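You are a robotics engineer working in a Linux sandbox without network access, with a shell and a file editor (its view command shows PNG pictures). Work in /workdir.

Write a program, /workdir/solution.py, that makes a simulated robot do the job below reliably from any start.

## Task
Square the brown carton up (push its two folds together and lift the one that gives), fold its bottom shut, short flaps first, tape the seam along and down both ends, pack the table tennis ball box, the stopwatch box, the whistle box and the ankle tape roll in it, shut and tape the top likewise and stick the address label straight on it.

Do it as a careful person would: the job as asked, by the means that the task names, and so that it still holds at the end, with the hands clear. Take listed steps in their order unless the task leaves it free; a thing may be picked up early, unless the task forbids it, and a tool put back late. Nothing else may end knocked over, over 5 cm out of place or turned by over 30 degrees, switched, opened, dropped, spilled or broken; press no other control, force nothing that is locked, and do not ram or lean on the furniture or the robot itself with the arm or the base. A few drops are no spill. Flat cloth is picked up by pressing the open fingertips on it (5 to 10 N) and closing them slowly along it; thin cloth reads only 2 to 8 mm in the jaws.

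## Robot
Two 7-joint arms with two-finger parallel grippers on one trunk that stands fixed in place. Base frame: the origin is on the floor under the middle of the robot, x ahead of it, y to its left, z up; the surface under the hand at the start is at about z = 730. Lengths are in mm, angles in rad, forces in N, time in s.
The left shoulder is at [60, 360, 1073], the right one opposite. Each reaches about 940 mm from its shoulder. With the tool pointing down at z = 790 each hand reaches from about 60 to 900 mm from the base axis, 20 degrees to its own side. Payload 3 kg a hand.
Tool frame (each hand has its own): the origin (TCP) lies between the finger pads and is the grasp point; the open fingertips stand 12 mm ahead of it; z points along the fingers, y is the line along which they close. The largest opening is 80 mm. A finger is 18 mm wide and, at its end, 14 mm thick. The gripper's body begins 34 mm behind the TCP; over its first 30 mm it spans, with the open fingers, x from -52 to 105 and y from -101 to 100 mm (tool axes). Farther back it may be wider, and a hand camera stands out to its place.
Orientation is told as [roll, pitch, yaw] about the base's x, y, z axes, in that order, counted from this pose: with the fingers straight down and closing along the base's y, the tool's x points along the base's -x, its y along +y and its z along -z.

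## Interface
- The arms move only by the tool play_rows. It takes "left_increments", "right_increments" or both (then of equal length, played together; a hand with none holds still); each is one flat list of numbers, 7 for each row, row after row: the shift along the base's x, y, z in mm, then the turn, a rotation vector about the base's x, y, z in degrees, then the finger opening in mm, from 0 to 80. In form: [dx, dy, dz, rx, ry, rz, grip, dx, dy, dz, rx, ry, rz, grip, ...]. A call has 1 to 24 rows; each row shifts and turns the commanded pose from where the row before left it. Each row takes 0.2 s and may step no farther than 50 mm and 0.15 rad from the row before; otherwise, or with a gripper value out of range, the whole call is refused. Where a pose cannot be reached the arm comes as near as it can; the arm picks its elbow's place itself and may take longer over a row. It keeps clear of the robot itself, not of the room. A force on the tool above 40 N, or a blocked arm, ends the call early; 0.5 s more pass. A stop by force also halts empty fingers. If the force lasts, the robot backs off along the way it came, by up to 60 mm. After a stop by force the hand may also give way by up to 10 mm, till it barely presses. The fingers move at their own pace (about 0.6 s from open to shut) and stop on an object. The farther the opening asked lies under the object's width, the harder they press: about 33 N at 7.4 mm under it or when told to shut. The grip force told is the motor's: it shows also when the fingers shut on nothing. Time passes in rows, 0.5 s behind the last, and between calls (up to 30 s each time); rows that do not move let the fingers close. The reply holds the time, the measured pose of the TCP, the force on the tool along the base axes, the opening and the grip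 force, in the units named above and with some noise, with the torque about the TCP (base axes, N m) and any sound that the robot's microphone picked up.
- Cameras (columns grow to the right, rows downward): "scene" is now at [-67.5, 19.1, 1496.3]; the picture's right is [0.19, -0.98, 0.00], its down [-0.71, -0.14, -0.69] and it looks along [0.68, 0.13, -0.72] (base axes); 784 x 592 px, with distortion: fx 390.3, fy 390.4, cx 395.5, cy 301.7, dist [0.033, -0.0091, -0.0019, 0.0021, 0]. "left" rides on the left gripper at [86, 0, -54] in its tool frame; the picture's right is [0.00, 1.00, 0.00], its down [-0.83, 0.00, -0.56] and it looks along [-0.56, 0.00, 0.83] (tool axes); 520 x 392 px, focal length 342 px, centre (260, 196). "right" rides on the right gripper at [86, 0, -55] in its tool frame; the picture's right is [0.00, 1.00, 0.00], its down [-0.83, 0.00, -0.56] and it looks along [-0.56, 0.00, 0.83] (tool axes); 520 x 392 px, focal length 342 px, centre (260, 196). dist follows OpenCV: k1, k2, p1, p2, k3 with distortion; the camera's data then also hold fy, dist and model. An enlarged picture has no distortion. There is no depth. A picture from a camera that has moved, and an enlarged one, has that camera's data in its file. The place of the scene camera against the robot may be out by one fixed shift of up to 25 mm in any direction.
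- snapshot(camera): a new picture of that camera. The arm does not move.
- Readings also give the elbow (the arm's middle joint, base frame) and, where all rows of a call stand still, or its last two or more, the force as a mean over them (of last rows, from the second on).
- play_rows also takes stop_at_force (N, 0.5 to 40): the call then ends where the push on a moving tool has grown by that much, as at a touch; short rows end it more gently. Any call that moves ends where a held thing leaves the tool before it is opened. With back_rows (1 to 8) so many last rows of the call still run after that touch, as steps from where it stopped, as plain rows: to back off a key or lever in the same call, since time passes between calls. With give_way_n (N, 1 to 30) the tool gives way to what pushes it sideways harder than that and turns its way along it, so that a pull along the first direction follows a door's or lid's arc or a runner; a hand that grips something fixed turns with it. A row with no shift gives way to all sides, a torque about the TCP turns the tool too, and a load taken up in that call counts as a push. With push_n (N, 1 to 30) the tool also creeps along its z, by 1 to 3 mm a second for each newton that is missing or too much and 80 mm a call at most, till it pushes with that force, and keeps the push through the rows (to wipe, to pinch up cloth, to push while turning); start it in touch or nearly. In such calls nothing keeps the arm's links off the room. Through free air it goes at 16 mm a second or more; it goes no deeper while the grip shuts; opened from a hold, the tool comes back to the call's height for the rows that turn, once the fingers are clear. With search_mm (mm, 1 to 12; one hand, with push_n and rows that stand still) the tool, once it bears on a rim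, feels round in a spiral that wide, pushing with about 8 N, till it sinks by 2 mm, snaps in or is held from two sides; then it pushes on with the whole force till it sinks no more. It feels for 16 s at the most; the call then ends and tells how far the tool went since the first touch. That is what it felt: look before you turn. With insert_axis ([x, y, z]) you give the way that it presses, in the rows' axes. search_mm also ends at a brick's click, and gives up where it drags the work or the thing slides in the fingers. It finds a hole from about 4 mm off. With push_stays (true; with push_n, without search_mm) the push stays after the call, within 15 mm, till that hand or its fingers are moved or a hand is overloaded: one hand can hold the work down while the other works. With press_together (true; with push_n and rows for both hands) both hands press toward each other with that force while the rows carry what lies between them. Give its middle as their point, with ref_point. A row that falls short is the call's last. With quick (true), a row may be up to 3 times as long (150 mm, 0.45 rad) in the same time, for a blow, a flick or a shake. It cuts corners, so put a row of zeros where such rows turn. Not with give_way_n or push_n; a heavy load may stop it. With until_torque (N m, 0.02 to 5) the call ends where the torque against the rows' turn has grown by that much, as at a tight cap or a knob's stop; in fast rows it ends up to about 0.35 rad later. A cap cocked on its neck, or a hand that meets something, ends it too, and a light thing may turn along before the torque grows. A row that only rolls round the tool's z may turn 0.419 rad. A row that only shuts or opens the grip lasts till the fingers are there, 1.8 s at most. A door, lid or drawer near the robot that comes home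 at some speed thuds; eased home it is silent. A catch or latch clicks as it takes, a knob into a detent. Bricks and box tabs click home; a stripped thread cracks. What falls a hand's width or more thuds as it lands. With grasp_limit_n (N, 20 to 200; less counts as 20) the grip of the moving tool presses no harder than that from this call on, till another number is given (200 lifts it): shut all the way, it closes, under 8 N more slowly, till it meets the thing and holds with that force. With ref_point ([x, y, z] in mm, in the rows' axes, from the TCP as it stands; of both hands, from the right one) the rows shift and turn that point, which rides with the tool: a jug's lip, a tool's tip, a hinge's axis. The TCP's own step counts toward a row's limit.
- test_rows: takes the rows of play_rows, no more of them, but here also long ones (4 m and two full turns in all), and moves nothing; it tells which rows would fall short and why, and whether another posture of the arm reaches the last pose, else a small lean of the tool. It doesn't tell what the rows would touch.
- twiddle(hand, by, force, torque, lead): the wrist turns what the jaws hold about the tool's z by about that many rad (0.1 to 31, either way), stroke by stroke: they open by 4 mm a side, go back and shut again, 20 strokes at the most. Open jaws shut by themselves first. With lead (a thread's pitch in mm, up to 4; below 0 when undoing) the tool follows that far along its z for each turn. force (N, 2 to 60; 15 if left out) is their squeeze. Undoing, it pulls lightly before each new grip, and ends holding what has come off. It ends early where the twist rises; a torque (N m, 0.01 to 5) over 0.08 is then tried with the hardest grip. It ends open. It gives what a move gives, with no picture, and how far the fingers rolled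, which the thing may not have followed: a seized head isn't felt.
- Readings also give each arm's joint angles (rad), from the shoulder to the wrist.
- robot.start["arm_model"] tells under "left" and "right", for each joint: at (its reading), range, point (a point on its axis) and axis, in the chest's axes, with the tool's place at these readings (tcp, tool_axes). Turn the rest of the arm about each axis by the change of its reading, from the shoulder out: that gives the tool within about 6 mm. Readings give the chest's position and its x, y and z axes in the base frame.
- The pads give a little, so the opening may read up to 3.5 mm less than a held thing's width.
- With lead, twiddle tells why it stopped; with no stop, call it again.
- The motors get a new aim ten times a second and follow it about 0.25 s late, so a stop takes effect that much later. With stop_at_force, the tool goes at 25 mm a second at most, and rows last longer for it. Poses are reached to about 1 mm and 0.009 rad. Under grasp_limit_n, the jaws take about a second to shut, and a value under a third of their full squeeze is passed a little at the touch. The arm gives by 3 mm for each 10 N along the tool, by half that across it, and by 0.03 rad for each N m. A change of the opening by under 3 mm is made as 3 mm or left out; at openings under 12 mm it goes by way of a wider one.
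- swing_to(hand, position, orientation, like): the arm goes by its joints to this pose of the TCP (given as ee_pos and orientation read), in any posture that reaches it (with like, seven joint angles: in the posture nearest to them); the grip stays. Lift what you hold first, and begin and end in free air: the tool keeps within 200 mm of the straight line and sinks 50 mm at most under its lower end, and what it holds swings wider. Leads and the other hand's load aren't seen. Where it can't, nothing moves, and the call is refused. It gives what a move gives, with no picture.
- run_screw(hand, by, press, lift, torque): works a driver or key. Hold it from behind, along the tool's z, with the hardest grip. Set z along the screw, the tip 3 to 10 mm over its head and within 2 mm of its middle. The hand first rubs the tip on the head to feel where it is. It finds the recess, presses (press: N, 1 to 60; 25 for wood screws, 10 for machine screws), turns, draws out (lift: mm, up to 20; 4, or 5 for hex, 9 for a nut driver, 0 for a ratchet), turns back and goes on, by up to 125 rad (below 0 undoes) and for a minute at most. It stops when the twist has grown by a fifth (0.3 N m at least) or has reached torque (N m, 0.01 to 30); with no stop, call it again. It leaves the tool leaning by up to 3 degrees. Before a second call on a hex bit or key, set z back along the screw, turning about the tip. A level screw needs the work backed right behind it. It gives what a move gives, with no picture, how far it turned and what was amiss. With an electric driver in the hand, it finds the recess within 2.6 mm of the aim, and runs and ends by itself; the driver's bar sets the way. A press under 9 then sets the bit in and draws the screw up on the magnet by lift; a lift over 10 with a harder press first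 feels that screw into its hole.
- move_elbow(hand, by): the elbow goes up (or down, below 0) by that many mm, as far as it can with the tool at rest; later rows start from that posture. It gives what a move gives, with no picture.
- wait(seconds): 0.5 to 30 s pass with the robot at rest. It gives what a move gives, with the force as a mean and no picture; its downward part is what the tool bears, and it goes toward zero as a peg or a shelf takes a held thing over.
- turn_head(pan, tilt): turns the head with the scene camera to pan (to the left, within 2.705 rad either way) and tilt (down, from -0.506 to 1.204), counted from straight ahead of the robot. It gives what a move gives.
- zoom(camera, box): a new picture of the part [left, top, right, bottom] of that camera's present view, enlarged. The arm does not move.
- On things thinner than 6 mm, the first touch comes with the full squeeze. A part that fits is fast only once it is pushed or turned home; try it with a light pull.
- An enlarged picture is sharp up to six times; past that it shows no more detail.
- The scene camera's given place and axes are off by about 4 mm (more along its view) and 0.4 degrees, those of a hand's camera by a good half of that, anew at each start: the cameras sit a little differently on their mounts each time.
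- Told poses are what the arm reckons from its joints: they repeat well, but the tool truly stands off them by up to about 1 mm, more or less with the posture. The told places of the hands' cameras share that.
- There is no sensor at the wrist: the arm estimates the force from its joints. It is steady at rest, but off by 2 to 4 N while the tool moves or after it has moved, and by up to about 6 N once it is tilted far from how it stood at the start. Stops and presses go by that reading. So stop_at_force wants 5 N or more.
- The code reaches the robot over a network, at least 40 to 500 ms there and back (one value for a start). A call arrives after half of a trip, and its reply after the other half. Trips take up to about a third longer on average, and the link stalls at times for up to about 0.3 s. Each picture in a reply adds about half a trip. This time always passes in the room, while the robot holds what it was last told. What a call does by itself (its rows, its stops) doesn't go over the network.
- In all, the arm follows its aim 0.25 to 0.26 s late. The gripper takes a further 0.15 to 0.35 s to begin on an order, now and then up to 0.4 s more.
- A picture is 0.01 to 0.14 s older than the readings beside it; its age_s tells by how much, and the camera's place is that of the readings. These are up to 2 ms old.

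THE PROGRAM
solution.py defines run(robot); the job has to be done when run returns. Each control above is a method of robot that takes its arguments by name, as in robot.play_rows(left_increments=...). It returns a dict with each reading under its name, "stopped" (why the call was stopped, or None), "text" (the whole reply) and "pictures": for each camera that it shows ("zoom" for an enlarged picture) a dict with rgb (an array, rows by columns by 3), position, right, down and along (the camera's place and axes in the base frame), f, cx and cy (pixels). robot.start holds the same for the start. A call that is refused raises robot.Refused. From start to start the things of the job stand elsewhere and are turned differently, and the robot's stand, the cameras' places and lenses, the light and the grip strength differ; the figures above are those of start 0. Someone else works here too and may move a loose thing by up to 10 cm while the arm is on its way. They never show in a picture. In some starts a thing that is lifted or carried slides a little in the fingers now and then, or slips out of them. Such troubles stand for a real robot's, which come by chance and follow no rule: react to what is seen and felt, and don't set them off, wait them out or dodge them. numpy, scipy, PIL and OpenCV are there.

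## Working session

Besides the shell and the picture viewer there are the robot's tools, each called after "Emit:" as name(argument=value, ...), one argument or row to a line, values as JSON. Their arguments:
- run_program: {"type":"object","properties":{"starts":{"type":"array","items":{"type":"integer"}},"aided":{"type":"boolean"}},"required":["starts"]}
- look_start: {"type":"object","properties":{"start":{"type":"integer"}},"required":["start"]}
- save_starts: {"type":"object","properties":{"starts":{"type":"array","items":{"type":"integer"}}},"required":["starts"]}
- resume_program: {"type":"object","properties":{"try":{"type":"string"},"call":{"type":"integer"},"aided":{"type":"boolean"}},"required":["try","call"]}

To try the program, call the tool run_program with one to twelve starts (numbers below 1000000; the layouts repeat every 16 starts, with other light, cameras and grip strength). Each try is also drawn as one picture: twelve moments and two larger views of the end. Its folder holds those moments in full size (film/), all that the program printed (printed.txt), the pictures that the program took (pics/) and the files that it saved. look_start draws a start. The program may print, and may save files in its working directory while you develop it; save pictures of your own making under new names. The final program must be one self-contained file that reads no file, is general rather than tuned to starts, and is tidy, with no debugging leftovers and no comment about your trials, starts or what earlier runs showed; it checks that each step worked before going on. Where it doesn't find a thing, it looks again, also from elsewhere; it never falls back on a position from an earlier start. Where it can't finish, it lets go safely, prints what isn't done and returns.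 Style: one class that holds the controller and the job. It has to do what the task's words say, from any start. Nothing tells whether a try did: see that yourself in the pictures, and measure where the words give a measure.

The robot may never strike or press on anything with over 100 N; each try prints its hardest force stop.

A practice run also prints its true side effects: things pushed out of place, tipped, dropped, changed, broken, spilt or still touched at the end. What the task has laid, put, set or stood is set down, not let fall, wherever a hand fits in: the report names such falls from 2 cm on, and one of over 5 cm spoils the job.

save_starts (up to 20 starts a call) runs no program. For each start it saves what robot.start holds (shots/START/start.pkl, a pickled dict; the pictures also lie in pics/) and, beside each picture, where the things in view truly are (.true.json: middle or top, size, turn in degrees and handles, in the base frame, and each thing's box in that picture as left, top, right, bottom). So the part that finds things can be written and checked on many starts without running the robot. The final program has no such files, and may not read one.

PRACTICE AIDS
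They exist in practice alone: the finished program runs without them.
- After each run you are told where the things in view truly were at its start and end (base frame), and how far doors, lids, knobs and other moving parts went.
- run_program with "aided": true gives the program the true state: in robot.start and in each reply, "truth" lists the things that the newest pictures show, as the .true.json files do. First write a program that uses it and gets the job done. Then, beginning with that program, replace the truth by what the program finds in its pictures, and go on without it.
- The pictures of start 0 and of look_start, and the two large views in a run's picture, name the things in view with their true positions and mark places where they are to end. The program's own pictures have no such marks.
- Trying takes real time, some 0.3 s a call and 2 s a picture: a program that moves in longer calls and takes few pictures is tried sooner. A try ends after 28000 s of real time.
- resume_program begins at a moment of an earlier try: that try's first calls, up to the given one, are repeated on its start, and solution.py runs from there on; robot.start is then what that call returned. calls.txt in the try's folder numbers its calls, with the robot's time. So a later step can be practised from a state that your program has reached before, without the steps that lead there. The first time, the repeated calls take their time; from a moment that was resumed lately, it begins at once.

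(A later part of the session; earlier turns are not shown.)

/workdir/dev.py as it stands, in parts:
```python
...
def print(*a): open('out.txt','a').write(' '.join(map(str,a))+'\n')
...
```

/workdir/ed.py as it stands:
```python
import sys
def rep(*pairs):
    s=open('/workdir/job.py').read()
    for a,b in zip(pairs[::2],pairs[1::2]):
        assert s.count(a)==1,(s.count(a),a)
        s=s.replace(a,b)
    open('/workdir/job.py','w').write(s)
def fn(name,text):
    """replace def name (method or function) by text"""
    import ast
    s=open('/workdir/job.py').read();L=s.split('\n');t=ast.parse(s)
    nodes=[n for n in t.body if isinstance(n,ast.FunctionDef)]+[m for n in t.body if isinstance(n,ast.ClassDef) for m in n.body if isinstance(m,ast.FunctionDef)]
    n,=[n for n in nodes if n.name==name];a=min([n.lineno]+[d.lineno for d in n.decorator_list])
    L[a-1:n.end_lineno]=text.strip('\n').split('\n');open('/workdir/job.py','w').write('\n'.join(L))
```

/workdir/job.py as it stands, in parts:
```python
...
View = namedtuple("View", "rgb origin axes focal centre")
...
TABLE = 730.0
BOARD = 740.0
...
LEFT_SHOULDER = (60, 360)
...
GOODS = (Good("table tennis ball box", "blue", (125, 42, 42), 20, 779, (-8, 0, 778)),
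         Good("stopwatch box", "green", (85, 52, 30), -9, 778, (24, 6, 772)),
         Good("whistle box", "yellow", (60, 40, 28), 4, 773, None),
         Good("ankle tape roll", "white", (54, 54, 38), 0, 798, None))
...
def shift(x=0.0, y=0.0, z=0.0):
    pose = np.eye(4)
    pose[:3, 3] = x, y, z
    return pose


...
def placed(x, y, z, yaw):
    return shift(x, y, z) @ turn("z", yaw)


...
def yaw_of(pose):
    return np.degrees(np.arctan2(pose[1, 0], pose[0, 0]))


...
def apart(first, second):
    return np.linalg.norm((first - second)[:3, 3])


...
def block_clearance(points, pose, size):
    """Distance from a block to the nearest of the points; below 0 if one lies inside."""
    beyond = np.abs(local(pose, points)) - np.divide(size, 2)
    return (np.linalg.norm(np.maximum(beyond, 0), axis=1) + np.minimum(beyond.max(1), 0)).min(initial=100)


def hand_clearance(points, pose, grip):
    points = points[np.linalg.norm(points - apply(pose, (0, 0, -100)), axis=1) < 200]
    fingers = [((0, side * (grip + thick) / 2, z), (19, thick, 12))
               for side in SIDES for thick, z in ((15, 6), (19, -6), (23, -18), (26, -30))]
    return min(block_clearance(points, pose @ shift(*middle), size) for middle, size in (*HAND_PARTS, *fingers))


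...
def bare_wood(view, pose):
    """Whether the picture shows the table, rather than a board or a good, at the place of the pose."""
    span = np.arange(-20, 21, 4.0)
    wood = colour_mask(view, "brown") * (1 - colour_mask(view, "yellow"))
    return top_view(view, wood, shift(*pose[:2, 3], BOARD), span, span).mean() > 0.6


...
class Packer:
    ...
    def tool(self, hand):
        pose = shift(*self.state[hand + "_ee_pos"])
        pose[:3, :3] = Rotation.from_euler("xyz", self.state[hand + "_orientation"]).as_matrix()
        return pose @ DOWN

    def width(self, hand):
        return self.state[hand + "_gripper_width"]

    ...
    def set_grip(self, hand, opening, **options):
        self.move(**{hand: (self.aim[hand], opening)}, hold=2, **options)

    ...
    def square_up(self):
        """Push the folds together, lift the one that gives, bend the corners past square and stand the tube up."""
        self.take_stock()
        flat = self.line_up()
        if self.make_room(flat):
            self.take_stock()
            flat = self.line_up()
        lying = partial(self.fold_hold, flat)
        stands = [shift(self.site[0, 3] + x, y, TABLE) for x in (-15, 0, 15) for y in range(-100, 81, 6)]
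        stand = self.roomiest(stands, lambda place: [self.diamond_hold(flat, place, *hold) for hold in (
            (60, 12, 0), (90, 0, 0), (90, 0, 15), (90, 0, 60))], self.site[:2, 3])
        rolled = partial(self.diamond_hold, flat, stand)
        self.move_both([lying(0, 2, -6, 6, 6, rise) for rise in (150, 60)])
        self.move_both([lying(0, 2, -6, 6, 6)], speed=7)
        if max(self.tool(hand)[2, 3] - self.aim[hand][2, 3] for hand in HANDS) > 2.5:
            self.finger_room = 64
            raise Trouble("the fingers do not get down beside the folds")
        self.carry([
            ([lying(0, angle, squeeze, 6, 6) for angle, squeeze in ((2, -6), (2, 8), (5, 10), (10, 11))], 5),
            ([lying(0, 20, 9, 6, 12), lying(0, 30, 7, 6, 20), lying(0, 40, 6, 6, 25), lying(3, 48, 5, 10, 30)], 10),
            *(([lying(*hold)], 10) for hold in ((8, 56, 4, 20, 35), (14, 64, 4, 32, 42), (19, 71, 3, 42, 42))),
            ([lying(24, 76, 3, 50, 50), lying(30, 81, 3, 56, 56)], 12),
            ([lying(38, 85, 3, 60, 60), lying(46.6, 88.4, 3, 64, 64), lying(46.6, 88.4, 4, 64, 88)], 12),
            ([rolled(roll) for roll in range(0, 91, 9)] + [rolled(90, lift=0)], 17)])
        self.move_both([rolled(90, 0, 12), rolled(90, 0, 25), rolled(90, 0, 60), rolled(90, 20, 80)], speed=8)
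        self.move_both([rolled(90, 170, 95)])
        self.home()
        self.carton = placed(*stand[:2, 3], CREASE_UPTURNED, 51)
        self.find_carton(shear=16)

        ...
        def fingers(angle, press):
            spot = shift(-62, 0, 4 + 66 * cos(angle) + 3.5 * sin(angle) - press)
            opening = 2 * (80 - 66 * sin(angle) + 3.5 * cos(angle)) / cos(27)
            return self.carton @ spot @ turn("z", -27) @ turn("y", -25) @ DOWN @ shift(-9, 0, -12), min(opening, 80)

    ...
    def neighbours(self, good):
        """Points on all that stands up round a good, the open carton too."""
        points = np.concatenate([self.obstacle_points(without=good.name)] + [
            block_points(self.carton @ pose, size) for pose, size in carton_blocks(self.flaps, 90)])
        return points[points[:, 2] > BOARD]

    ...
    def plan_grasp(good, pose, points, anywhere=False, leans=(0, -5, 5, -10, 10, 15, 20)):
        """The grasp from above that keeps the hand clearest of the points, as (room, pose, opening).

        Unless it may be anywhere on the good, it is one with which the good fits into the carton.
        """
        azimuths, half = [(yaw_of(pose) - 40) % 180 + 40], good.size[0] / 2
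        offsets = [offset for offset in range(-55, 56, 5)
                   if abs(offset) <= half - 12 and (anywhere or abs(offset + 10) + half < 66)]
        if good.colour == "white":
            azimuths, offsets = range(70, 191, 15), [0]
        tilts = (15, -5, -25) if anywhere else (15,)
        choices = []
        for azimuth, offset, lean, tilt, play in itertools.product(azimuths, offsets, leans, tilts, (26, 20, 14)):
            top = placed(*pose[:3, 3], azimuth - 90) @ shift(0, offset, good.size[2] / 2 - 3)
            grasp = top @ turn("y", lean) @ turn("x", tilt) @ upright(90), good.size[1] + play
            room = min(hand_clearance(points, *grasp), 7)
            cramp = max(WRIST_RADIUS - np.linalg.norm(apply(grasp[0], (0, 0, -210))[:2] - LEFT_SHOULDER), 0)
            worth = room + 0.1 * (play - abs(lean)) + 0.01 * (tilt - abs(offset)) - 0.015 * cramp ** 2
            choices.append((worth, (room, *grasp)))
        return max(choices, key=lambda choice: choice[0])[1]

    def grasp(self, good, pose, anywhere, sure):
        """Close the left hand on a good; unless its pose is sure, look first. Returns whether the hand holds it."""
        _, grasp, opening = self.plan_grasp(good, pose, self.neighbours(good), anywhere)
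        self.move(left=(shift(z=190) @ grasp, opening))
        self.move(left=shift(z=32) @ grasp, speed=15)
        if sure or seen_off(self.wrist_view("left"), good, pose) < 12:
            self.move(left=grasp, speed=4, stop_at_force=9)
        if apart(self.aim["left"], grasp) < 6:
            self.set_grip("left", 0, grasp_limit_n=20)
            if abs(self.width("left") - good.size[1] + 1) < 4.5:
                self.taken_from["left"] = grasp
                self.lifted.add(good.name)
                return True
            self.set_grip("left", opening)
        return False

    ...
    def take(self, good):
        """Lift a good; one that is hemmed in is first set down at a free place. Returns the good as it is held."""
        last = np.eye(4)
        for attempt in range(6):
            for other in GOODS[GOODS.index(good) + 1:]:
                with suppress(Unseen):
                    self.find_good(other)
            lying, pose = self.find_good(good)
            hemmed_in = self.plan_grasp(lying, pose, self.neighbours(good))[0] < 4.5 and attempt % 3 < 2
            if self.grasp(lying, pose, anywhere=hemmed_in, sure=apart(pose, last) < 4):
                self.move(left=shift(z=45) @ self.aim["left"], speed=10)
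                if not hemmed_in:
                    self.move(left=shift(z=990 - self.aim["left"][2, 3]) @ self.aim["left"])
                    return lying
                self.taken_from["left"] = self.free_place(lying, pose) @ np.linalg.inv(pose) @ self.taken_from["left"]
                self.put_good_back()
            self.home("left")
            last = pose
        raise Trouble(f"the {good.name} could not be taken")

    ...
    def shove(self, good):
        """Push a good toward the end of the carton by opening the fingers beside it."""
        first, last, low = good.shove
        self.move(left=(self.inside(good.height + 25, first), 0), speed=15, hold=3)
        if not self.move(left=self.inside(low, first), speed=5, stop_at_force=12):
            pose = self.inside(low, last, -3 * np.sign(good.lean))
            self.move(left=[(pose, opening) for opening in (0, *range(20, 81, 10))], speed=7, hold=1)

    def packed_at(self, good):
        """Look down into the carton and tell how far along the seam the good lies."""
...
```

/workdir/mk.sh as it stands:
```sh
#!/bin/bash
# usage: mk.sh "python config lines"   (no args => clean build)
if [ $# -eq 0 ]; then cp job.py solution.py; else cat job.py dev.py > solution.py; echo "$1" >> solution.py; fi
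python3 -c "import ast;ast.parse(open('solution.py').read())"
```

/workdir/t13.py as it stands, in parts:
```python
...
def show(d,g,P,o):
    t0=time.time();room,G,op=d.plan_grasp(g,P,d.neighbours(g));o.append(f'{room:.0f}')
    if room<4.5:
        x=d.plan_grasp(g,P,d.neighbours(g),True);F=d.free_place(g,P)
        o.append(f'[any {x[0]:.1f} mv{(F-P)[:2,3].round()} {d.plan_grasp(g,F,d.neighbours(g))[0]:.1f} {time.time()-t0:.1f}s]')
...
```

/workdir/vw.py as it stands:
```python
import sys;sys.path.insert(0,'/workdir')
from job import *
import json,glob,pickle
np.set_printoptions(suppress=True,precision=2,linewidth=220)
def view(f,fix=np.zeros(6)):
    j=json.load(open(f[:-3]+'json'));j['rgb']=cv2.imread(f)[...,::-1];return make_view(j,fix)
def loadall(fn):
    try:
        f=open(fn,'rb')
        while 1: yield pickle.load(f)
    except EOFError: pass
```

View /workdir/v/m.png

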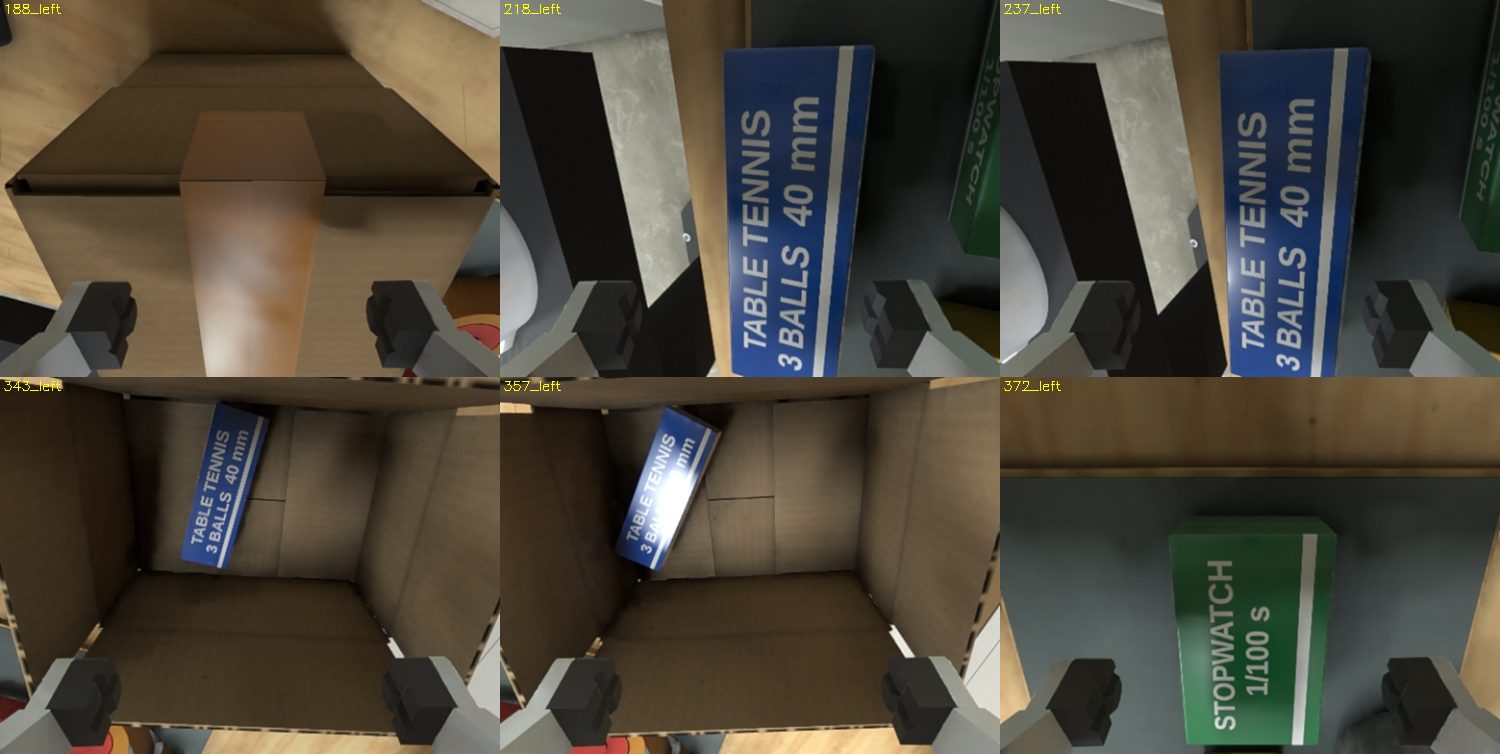

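```bash
cd /workdir && for d in runs/06[79]_* runs/070_*; do echo -n "${d:5:3}_${d: -2} elb $(grep -c move_elbow $d/calls.txt) "; grep -E "L shove:" $d/out.txt | awk 'NR%3==2' | sed -E 's/.* e \(([^)]*)\).*/\1/' | tr '\n' ' '; echo; done; sed -n '318,342p' runs/070_start52/calls.txt | cut -c1-60 | awk '{print $1,$2,$3,$4,$5}' | cut -c1-34 | paste - - - -; grep -E " c3(2[2-9]|3[0-4]) " runs/070_start52/out.txt | cut -c1-150
```

```text
067_38 elb 11 -0.4,-0.5,-0.3 0.2,-0.4,-2.0 
067_40 elb 7 -1.0,-1.0,-1.4 -0.3,0.8,-2.0 
067_41 elb 6 -0.7,-0.6,-1.1 -0.3,-0.5,-0.5 
067_42 elb 6 1.2,-0.3,-1.5 0.2,0.8,-2.6 
067_43 elb 11 -0.6,-0.1,-1.1 -0.6,0.9,-0.4 
067_44 elb 5 0.1,-1.0,-0.6 0.4,-0.2,-0.9 
067_45 elb 8 -0.1,0.3,-0.6 -0.1,0.3,-1.1 
067_46 elb 15 0.4,0.2,-1.1 0.2,0.3,-0.8 
067_47 elb 2 
069_45 elb 5 -0.8,-1.1,-1.2 -0.2,-0.5,-1.5 
069_46 elb 13 0.0,-1.0,-1.8 -0.7,0.1,-0.5 
069_47 elb 11 0.4,-0.6,-0.7 0.1,-0.7,-2.2 
070_48 elb 13 -0.4,0.3,-0.6 0.3,0.3,-1.1 
070_49 elb 6 -0.1,0.0,-1.3 1.1,-1.1,-2.2 
070_50 elb 17 -0.0,0.5,-0.5 0.2,0.3,-2.0 
070_51 elb 6 -0.4,-0.1,-1.5 -0.5,0.2,-1.4 
070_52 elb 6 0.0,0.0,0.0 -0.1,0.3,-1.2 1.1,-0.9,-2.3 
070_53 elb 7 -0.8,-1.0,-0.4 0.5,0.4,-0.2 
070_55 elb 9 -0.6,-0.6,-1.0 -0.3,-0.1,-2.2 
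070_60 elb 6 1.3,-0.5,-1.2 -0.1,-0.1,-2.3 
318 585.9 s play_rows 	319 587.9 s play_rows 	320 588.8 s play_rows 	321 592.0 s play_rows 
322 592.2 s snapshot 	323 594.9 s play_rows 	324 597.6 s play_rows 	325 599.3 s play_rows 
326 601.1 s play_rows 	327 601.3 s zoom 	328 605.0 s play_rows 	329 610.5 s play_rows 
330 613.7 s play_rows 	331 616.7 s play_rows 	332 618.4 s play_rows 	333 620.0 s play_rows 
334 622.5 s play_rows 	335 624.8 s play_rows 	336 628.3 s play_rows 	337 631.7 s play_rows 
338 632.7 s play_rows 	339 633.0 s snapshot 	340 633.4 s zoom 	341 633.8 s snapshot 
342 635.3 s play_rows 			
    L grasp:1128 c323 (409,446,957) e (1.0,-0.7,-0.3) F (-1,-1,-2) w 79.8 ey 374 q (-0.0,-0.4,-0.2,2.8,-0.5,0.7,-1.4) 
    L grasp:1129 c324 (408,447,799) e (0.4,0.5,-0.3) F (0,-0,-1) w 79.8 ey 392 q (-0.1,0.2,-0.2,2.8,-1.1,0.2,-0.9) 
    L grasp:1131 c326 (408,447,766) e (0.4,-0.2,-1.3) F (-0,-1,-1) w 79.8 ey 393 q (-0.1,0.3,-0.3,2.7,-1.3,0.2,-0.7) 
    L grasp:1133 c327 (408,447,766) e (0.3,-0.2,-1.2) F (0,-1,-1) w 51.0 ey 393 q (-0.1,0.3,-0.3,2.7,-1.3,0.2,-0.7) 
    L take:1165 c328 (408,447,810) e (-0.3,-0.1,-1.6) F (0,-1,-3) w 51.0 ey 389 q (-0.1,0.1,-0.2,2.8,-1.0,0.3,-1.0) 
    L take:1167 c329 (408,447,988) e (0.2,-0.1,-2.0) F (-0,-2,-3) w 51.0 ey 371 q (-0.0,-0.5,-0.2,2.8,-0.5,0.8,-1.5) 
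  P carton c330 s0.46 (561,-31,25) err (1.8,-1.8,0.1) shear 0.0/None [0, 0, 0, 0] 
    L set_down:1212 c331 (564,-38,974) e (1.0,-1.2,-1.3) F (-1,0,-2) w 51.0 ey 245 q (0.4,0.5,0.3,1.6,-0.2,1.2,-0.3) 
    L enter:1206 c333 (567,-41,817) e (1.8,-0.3,-3.1) F (0,-2,-0) w 51.0 ey 218 q (0.5,0.7,0.2,1.7,-0.3,0.9,-0.3) 
    L set_down:1216 c334 (578,-33,775) e (1.3,-0.5,-3.1) F (1,2,0) w 51.0 ey 192 q (0.6,0.8,0.1,1.6,-0.4,0.9,-0.1) 
```

```bash
cd /workdir && grep -E " c5[3-8] " runs/070_start55/out.txt | sed -E 's/ ey -?[0-9]+ q \([^)]*\)//; s/^ +//' | cut -c1-110; sed -n '/== lay the label/,$p' runs/070_start55/out.txt | sed -E 's/ ey -?[0-9]+ q \([^)]*\)//; s/^ +//' | grep -v -E "home:|press_label" | cut -c1-130 | head -30; grep -h "P label" runs/06[679]_*/out.txt runs/070_*/out.txt | sed 's/.*(//' | tr '\n' ' '
```

```text
L square_up:870 c53 (426,119,809) e (-0.0,4.1,0.7) F (-2,10,1) w 26.2 
R square_up:870 c53 (431,-169,889) e (0.9,-1.7,2.4) F (3,-7,12) w 25.9 
L square_up:870 c54 (426,98,844) e (-0.1,4.8,1.5) F (-1,11,2) w 26.2 
R square_up:870 c54 (430,-146,892) e (0.6,-1.1,2.1) F (2,-3,10) w 25.9 
! c55 stopped in row 8 (left hand): passed its limit at 40 N (the readings are from after the stop); cp is now
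L square_up:870 c55 (429,70,890) e (0.0,0.0,0.0) F (2,2,-1) w 26.2 
R square_up:870 c55 (432,-121,889) e (0.0,0.0,0.0) F (5,-1,2) w 25.9 
L square_up:870 c56 (426,70,891) e (-0.9,7.9,0.4) F (-2,20,1) w 26.2 
R square_up:870 c56 (430,-118,886) e (0.8,-6.9,0.6) F (1,-18,6) w 25.9 
L square_up:870 c57 (576,65,881) e (0.0,6.8,-0.1) F (-3,16,-2) w 25.9 
R square_up:870 c57 (580,-122,880) e (1.1,-8.8,-1.4) F (5,-16,5) w 25.9 
== lay the label on c385 t676.5 real807
P carton c386 s0.50 (583,-26,21) err (-0.7,-0.0,0.2) shear 0.0/-0.5 [90, 90, 90, 90] 
T (584,-26,829,21) t 90 ankl(-3,-12,761)y-30t0 stop(83,-9,737)y2t0 tabl(-88,-3,737)y2t0 whis(-5,-28,733)y1t0
P address label (671,262,0) s0.81 err (-0.0,1.4,0.2) z804.0 t0
L take_label:1267 c391 (578,258,863) e (0.4,0.9,0.0) F (1,0,-0) w 23.8 
L take_label:1268 c392 (611,258,806) e (-0.5,0.8,0.5) F (2,-2,-2) w 23.8 
~ c393 address label moved (7,-1,8) t 0
L take_label:1270 c393 (621,257,824) e (-1.7,-0.1,0.5) F (-1,-2,3) w 3.1 
~ c394 address label moved (1,0,3) t 2
L take_label:1275 c394 (623,258,830) e (-0.5,0.3,0.0) F (4,-3,-1) w 1.8 
~ c395 address label moved (1,1,9) t 19
L take_label:1275 c395 (626,258,847) e (-0.2,0.8,0.1) F (2,-0,-3) w 0.7 
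L take_label:1275 c396 (633,258,867) e (-0.6,0.7,0.3) F (3,-0,-2) w 0.3 
L take_label:1275 c397 (645,257,892) e (-0.6,0.1,-0.1) F (2,-1,-0) w 0.3 
L take_label:1275 c398 (650,258,932) e (-0.9,0.9,0.1) F (2,0,0) w 0.3 
L take_label:1277 c399 (627,236,982) e (-1.1,0.9,-0.4) F (0,1,-2) w 0.3 
R lay_label:1298 c401 (510,-450,1080) e (0.4,-0.1,0.3) F (0,1,0) w 45.8 
L lay_label:1299 c402 (558,1,933) e (-1.3,0.8,-0.3) F (1,1,0) w 0.3 
L lay_label:1300 c403 (524,-13,866) e (-1.8,-0.0,0.4) F (-0,-1,1) w 1.4 
R lay_label:1301 c404 (659,27,872) e (1.1,-1.0,0.0) F (3,-2,2) w 80.1 
R lay_label:1302 c405 (648,42,849) e (1.2,-0.3,2.9) F (0,-3,11) w 80.1 
L lay_label:1303 c406 (531,-10,870) e (-0.6,1.0,0.0) F (1,-0,-0) w 16.4 
L lay_label:1305 c407 (476,-31,878) e (-1.2,1.3,-0.1) F (1,-0,-0) w 16.4 
R lay_label:1306 c409 (510,-450,1080) e (0.5,0.4,-0.1) F (2,-1,0) w 80.1 
L lay_label:1307 c410 (476,-32,949) e (-0.7,0.2,0.1) F (1,-0,-2) w 16.4 
== press the label down c411 t727.0 real878
P carton c426 s0.50 (582,-26,21) err (-0.5,0.1,-0.0) shear 0.0/-0.1 [90, 90, 90, 90] 
T (582,-26,829,21) t 90 addr(-4,34,835)y-3t0 ankl(-3,-11,761)y-30t0 stop(83,-10,737)y1t0 tabl(-87,-2,737)y2t0 whis(-5,-28,733)y0t0
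P label 0.85 (-3.6,34.2,-2.6)
T (582,-26,829,21) t 90 addr(-4,34,835)y-3t0 ankl(-3,-11,761)y-30t0 stop(83,-10,737)y1t0 tabl(-87,-2,737)y2t0 whis(-5,-28,733)y0t0
-1.6,36.5,0.2) -2.4,38.7,0.2) -0.8,37.8,0.2) -1.0,38.3,-0.7) -1.0,36.8,-0.1) -3.1,38.1,0.0) -0.5,38.5,0.0) 1.5,38.0,0.1) -4.6,35.8,-0.2) -7.3,37.6,0.0) 0.2,38.2,-0.3) -2.9,35.8,0.2) -4.2,37.4,-0.3) -7.3,37.4,-0.3) -0.6,37.8,0.3) -1.4,41.6,0.7) 0.2,37.3,0.3) -1.8,39.4,-0.6) -3.6,34.2,-2.6) -1.2,37.8,0.3) 
```

```bash
cd /workdir && python3 - <<'E'
from ed import *
rep("lying(46.6, 88.4, 4, 64, 88)], 12)","lying(46.6, 88.4, 4, 64, 88)], 8)",
'''        Unless it may be anywhere on the good, it is one with which the good fits into the carton.
''','''        Unless it may be anywhere on the good, it is one with which the good fits into the carton. No room is told
        for a grasp that leans so far that the good would sit askew in the fingers.
''',
'''            choices.append((worth, (room, *grasp)))''','''            choices.append((worth, (room if lean <= 10 and cramp < 15 else 0, *grasp)))''',
'''            if abs(self.width("left") - good.size[1] + 1) < 4.5:''','''            if -5.5 < self.width("left") - good.size[1] < (7 if anywhere else 3.5):''',
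'''for opening in (0, *range(20, 81, 10))], speed=7, hold=1)
''','''for opening in (0, *range(20, 81, 10))], speed=7, hold=1)
            self.set_grip("left", 56)
''',
'''first), 0), speed=15, hold=3)
''','''first), 0), speed=15, hold=3)
        self.aim["left"] = self.tool("left")
''',
'''self.taken_from["left"] = self.free_place(lying, pose) @ np.linalg.inv(pose) @ self.taken_from["left"]''',
'''self.taken_from["left"] = self.free_place(lying, pose, self.taken_from["left"])''')
fn('free_place','''
    def free_place(self, good, pose, grasp):
        """Where the hand sets a good down to grasp it better: on the bare table or where a good stood at first."""
        points = self.neighbours(good)
        lying = placed(0, 0, good.size[2] / 2, yaw_of(pose))
        held = np.linalg.inv(pose) @ grasp
        places = [shift(x, y, TABLE) @ lying for x in np.arange(self.front + 70, 760, 15) for y in range(-200, 461, 15)]
        places = [place for place in places if np.linalg.norm(place[:2, 3] - LEFT_SHOULDER) < 720
                  and apart(place, self.carton) > 180 and block_clearance(self.clutter, place, good.size) > 8]
        places += [shift(*self.first_place[other.name][:2, 3], BOARD) @ lying @ shift(x, y) for other in GOODS
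                   for x in np.linspace(-0.45, 0.45, 9) * good.size[0] for y in range(-12, 13, 6)]
        for place in sorted(places, key=partial(apart, pose)):
            if (block_clearance(points, place, good.size) > 6
                    and hand_clearance(points, place @ held, good.size[1] + 24) > 2
                    and (place[2, 3] > TABLE + lying[2, 3] or bare_wood(self.overview, place))
                    and self.plan_grasp(good, place, points, leans=[0])[0] > 6.5):
                return place @ held
        return grasp
''')
E
cat t13.py | head -30
```

```text
from fake import *
import time
def show(d,g,P,o):
    t0=time.time();room,G,op=d.plan_grasp(g,P,d.neighbours(g));o.append(f'{room:.0f}')
    if room<4.5:
        x=d.plan_grasp(g,P,d.neighbours(g),True);F=d.free_place(g,P)
        o.append(f'[any {x[0]:.1f} mv{(F-P)[:2,3].round()} {d.plan_grasp(g,F,d.neighbours(g))[0]:.1f} {time.time()-t0:.1f}s]')
for n,T in TT.items():
    r,d=dry(n,580,-20,20);d.clutter=np.zeros((0,3));P={};d.carton=placed(585,-20-24*(n in(21,25,28)),829,21)
    for g in GOODS: t=T[g.name];P[g]=d.first_place[g.name]=placed(*t['centre'],t['yaw']);d.obstacles[g.name]=[(P[g],g.size)]
    p=d.label;d.obstacles["feeder"] = [(p @ shift(12), (140, 76, 1)), (p @ shift(25, 0, -52), (118, 120, 48))]
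    o=[]
    for g in GOODS:
        show(d,g,P[g],o)
        if n==22 and g.colour=='green':
            for y in(177,140,110): show(d,g,placed(563,y,745,-89),o)
        del d.obstacles[g.name]
    print(n,*o,end='; ')
```

```bash
cd /workdir && cat > t13.py <<'E'
from vw import *
import time
class P(Packer):
    def __init__(s): pass
def show(d,g,P,o):
    t0=time.time();room,G,op=d.plan_grasp(g,P,d.neighbours(g));o.append(f'{room:.0f}/{np.degrees(np.arcsin(abs(G[2,1]))):.0f}')
    if room<4.5:
        x=d.plan_grasp(g,P,d.neighbours(g),True);F=d.free_place(g,P,x[1])@np.linalg.inv(x[1])@P
        o.append(f'[any {x[0]:.1f}/{np.degrees(np.arcsin(abs(x[1][2,1]))):.0f} to{F[:3,3].round()} {d.plan_grasp(g,F,d.neighbours(g))[0]:.1f} {time.time()-t0:.1f}s]')
seen=set();rng=np.random.default_rng(int(sys.argv[1]) if sys.argv[1:] else 0)
for r in sorted(glob.glob('runs/06[79]_*')+glob.glob('runs/07*'))[::-1]:
    n=int(r.split('start')[1])%16
    st=[x for x in loadall(r+'/stage.pkl') if 'pack the table' in x[1]]
    if n in seen or not st: continue
    seen.add(n);d=P();vars(d).update(st[0][3]);d.overview=View(*d.overview);o=[]
    for g in GOODS:
        p=d.first_place[g.name]
        if sys.argv[1:]:
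            for i in range(300):
                q=shift(*rng.uniform(-80,80,2))@p
                if block_clearance(d.neighbours(g),q,g.size)>3 and not bare_wood(d.overview,q): p=q;break
        show(d,g,p,o);del d.obstacles[g.name]
    print(n,*o)
E
python3 t13.py; python3 t13.py 1
```

```text
12 1/10 [any 7.0/0 to[733. 220. 761.] 7.0 1.1s] 7/0 7/10 7/0
7 7/5 7/0 0/20 [any 7.0/0 to[455. 367. 754.] 7.0 0.4s] 7/0
5 7/10 7/0 7/10 7/0
4 0/20 [any 7.0/0 to[328. 220. 751.] 7.0 0.8s] 7/0 7/0 7/0
3 6/5 7/0 7/0 7/0
2 7/0 7/0 7/0 7/0
1 7/0 7/0 7/0 7/0
0 7/0 7/0 7/5 7/0
15 7/5 7/0 7/10 0/15 [any 0.0/15 to[328. 349. 759.] 7.0 0.4s]
14 7/0 7/0 7/10 7/0
13 6/10 7/0 7/0 7/0
11 7/5 7/0 7/10 7/0
10 7/0 7/0 0/20 [any 7.0/5 to[531. 396. 754.] 7.0 0.3s] 7/0
9 -1/5 [any 7.0/0 to[618. 297. 761.] 6.6 1.2s] 7/0 7/10 7/0
8 4/5 [any 7.0/0 to[647. 285. 761.] 7.0 1.1s] 7/0 7/0 7/0
6 7/0 7/0 7/10 7/0
12 5/10 7/0 0/10 [any 7.0/0 to[669. 314. 754.] 7.0 0.5s] 7/0
7 7/10 7/0 7/0 7/0
5 2/10 [any 7.0/0 to[639. 205. 761.] 7.0 1.3s] 7/0 7/0 7/0
4 0/15 [any 0.0/15 to[343. 220. 751.] 7.0 0.8s] 7/0 -1/0 [any 3.2/10 to[383. 365. 754.] 7.0 0.4s] 7/0
3 7/0 6/10 7/0 7/0
2 2/10 [any 5.8/10 to[511. 272. 761.] 7.0 0.6s] 7/0 7/0 7/0
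1 7/0 7/0 7/0 7/0
0 0/20 [any 7.0/0 to[560. 426. 761.] 7.0 0.7s] 7/0 7/0 7/0
15 7/5 7/0 -0/0 [any -0.4/0 to[403. 359. 754.] 7.0 0.4s] 0/20 [any 0.0/20 to[328. 361. 759.] 7.0 0.5s]
14 7/0 7/0 7/0 7/0
13 -0/0 [any 7.0/0 to[553. 400. 751.] 7.0 0.9s] 7/0 5/10 7/0
11 7/0 7/0 3/10 [any 7.0/10 to[560. 276. 754.] 7.0 1.1s] 7/0
10 7/0 7/0 7/0 7/0
9 -2/5 [any 7.0/0 to[630. 297. 761.] 7.0 1.3s] 4/10 [any 7.0/0 to[549. 221. 755.] 7.0 1.2s] 7/0 7/0
8 7/0 7/0 7/0 7/0
6 7/10 7/0 7/0 7/0
```

```bash
cd /workdir && python3 - <<'E'
from ed import *
rep("tilts = (15, -5, -25) if anywhere","tilts = (15, 25, -5, -25) if anywhere",
"+ 0.01 * (tilt - abs(offset)) -","- 0.01 * (abs(tilt - 15) + abs(offset)) -",
'''        self.aim["left"] = self.tool("left")
''','''        self.aim["left"] = self.tool("left")  # The hand is free here, so this takes out its sag.
''')
E
python3 t13.py | grep -E "^(15|4|7) " ; ./mk.sh "FAILS=4"
```

```text
7 7/5 7/0 0/20 [any 7.0/0 to[455. 367. 754.] 7.0 0.4s] 7/0
4 0/20 [any 7.0/0 to[328. 220. 751.] 7.0 1.0s] 7/0 7/0 7/0
15 7/5 7/0 7/10 0/15 [any 7.0/0 to[328. 349. 759.] 7.0 0.5s]
```

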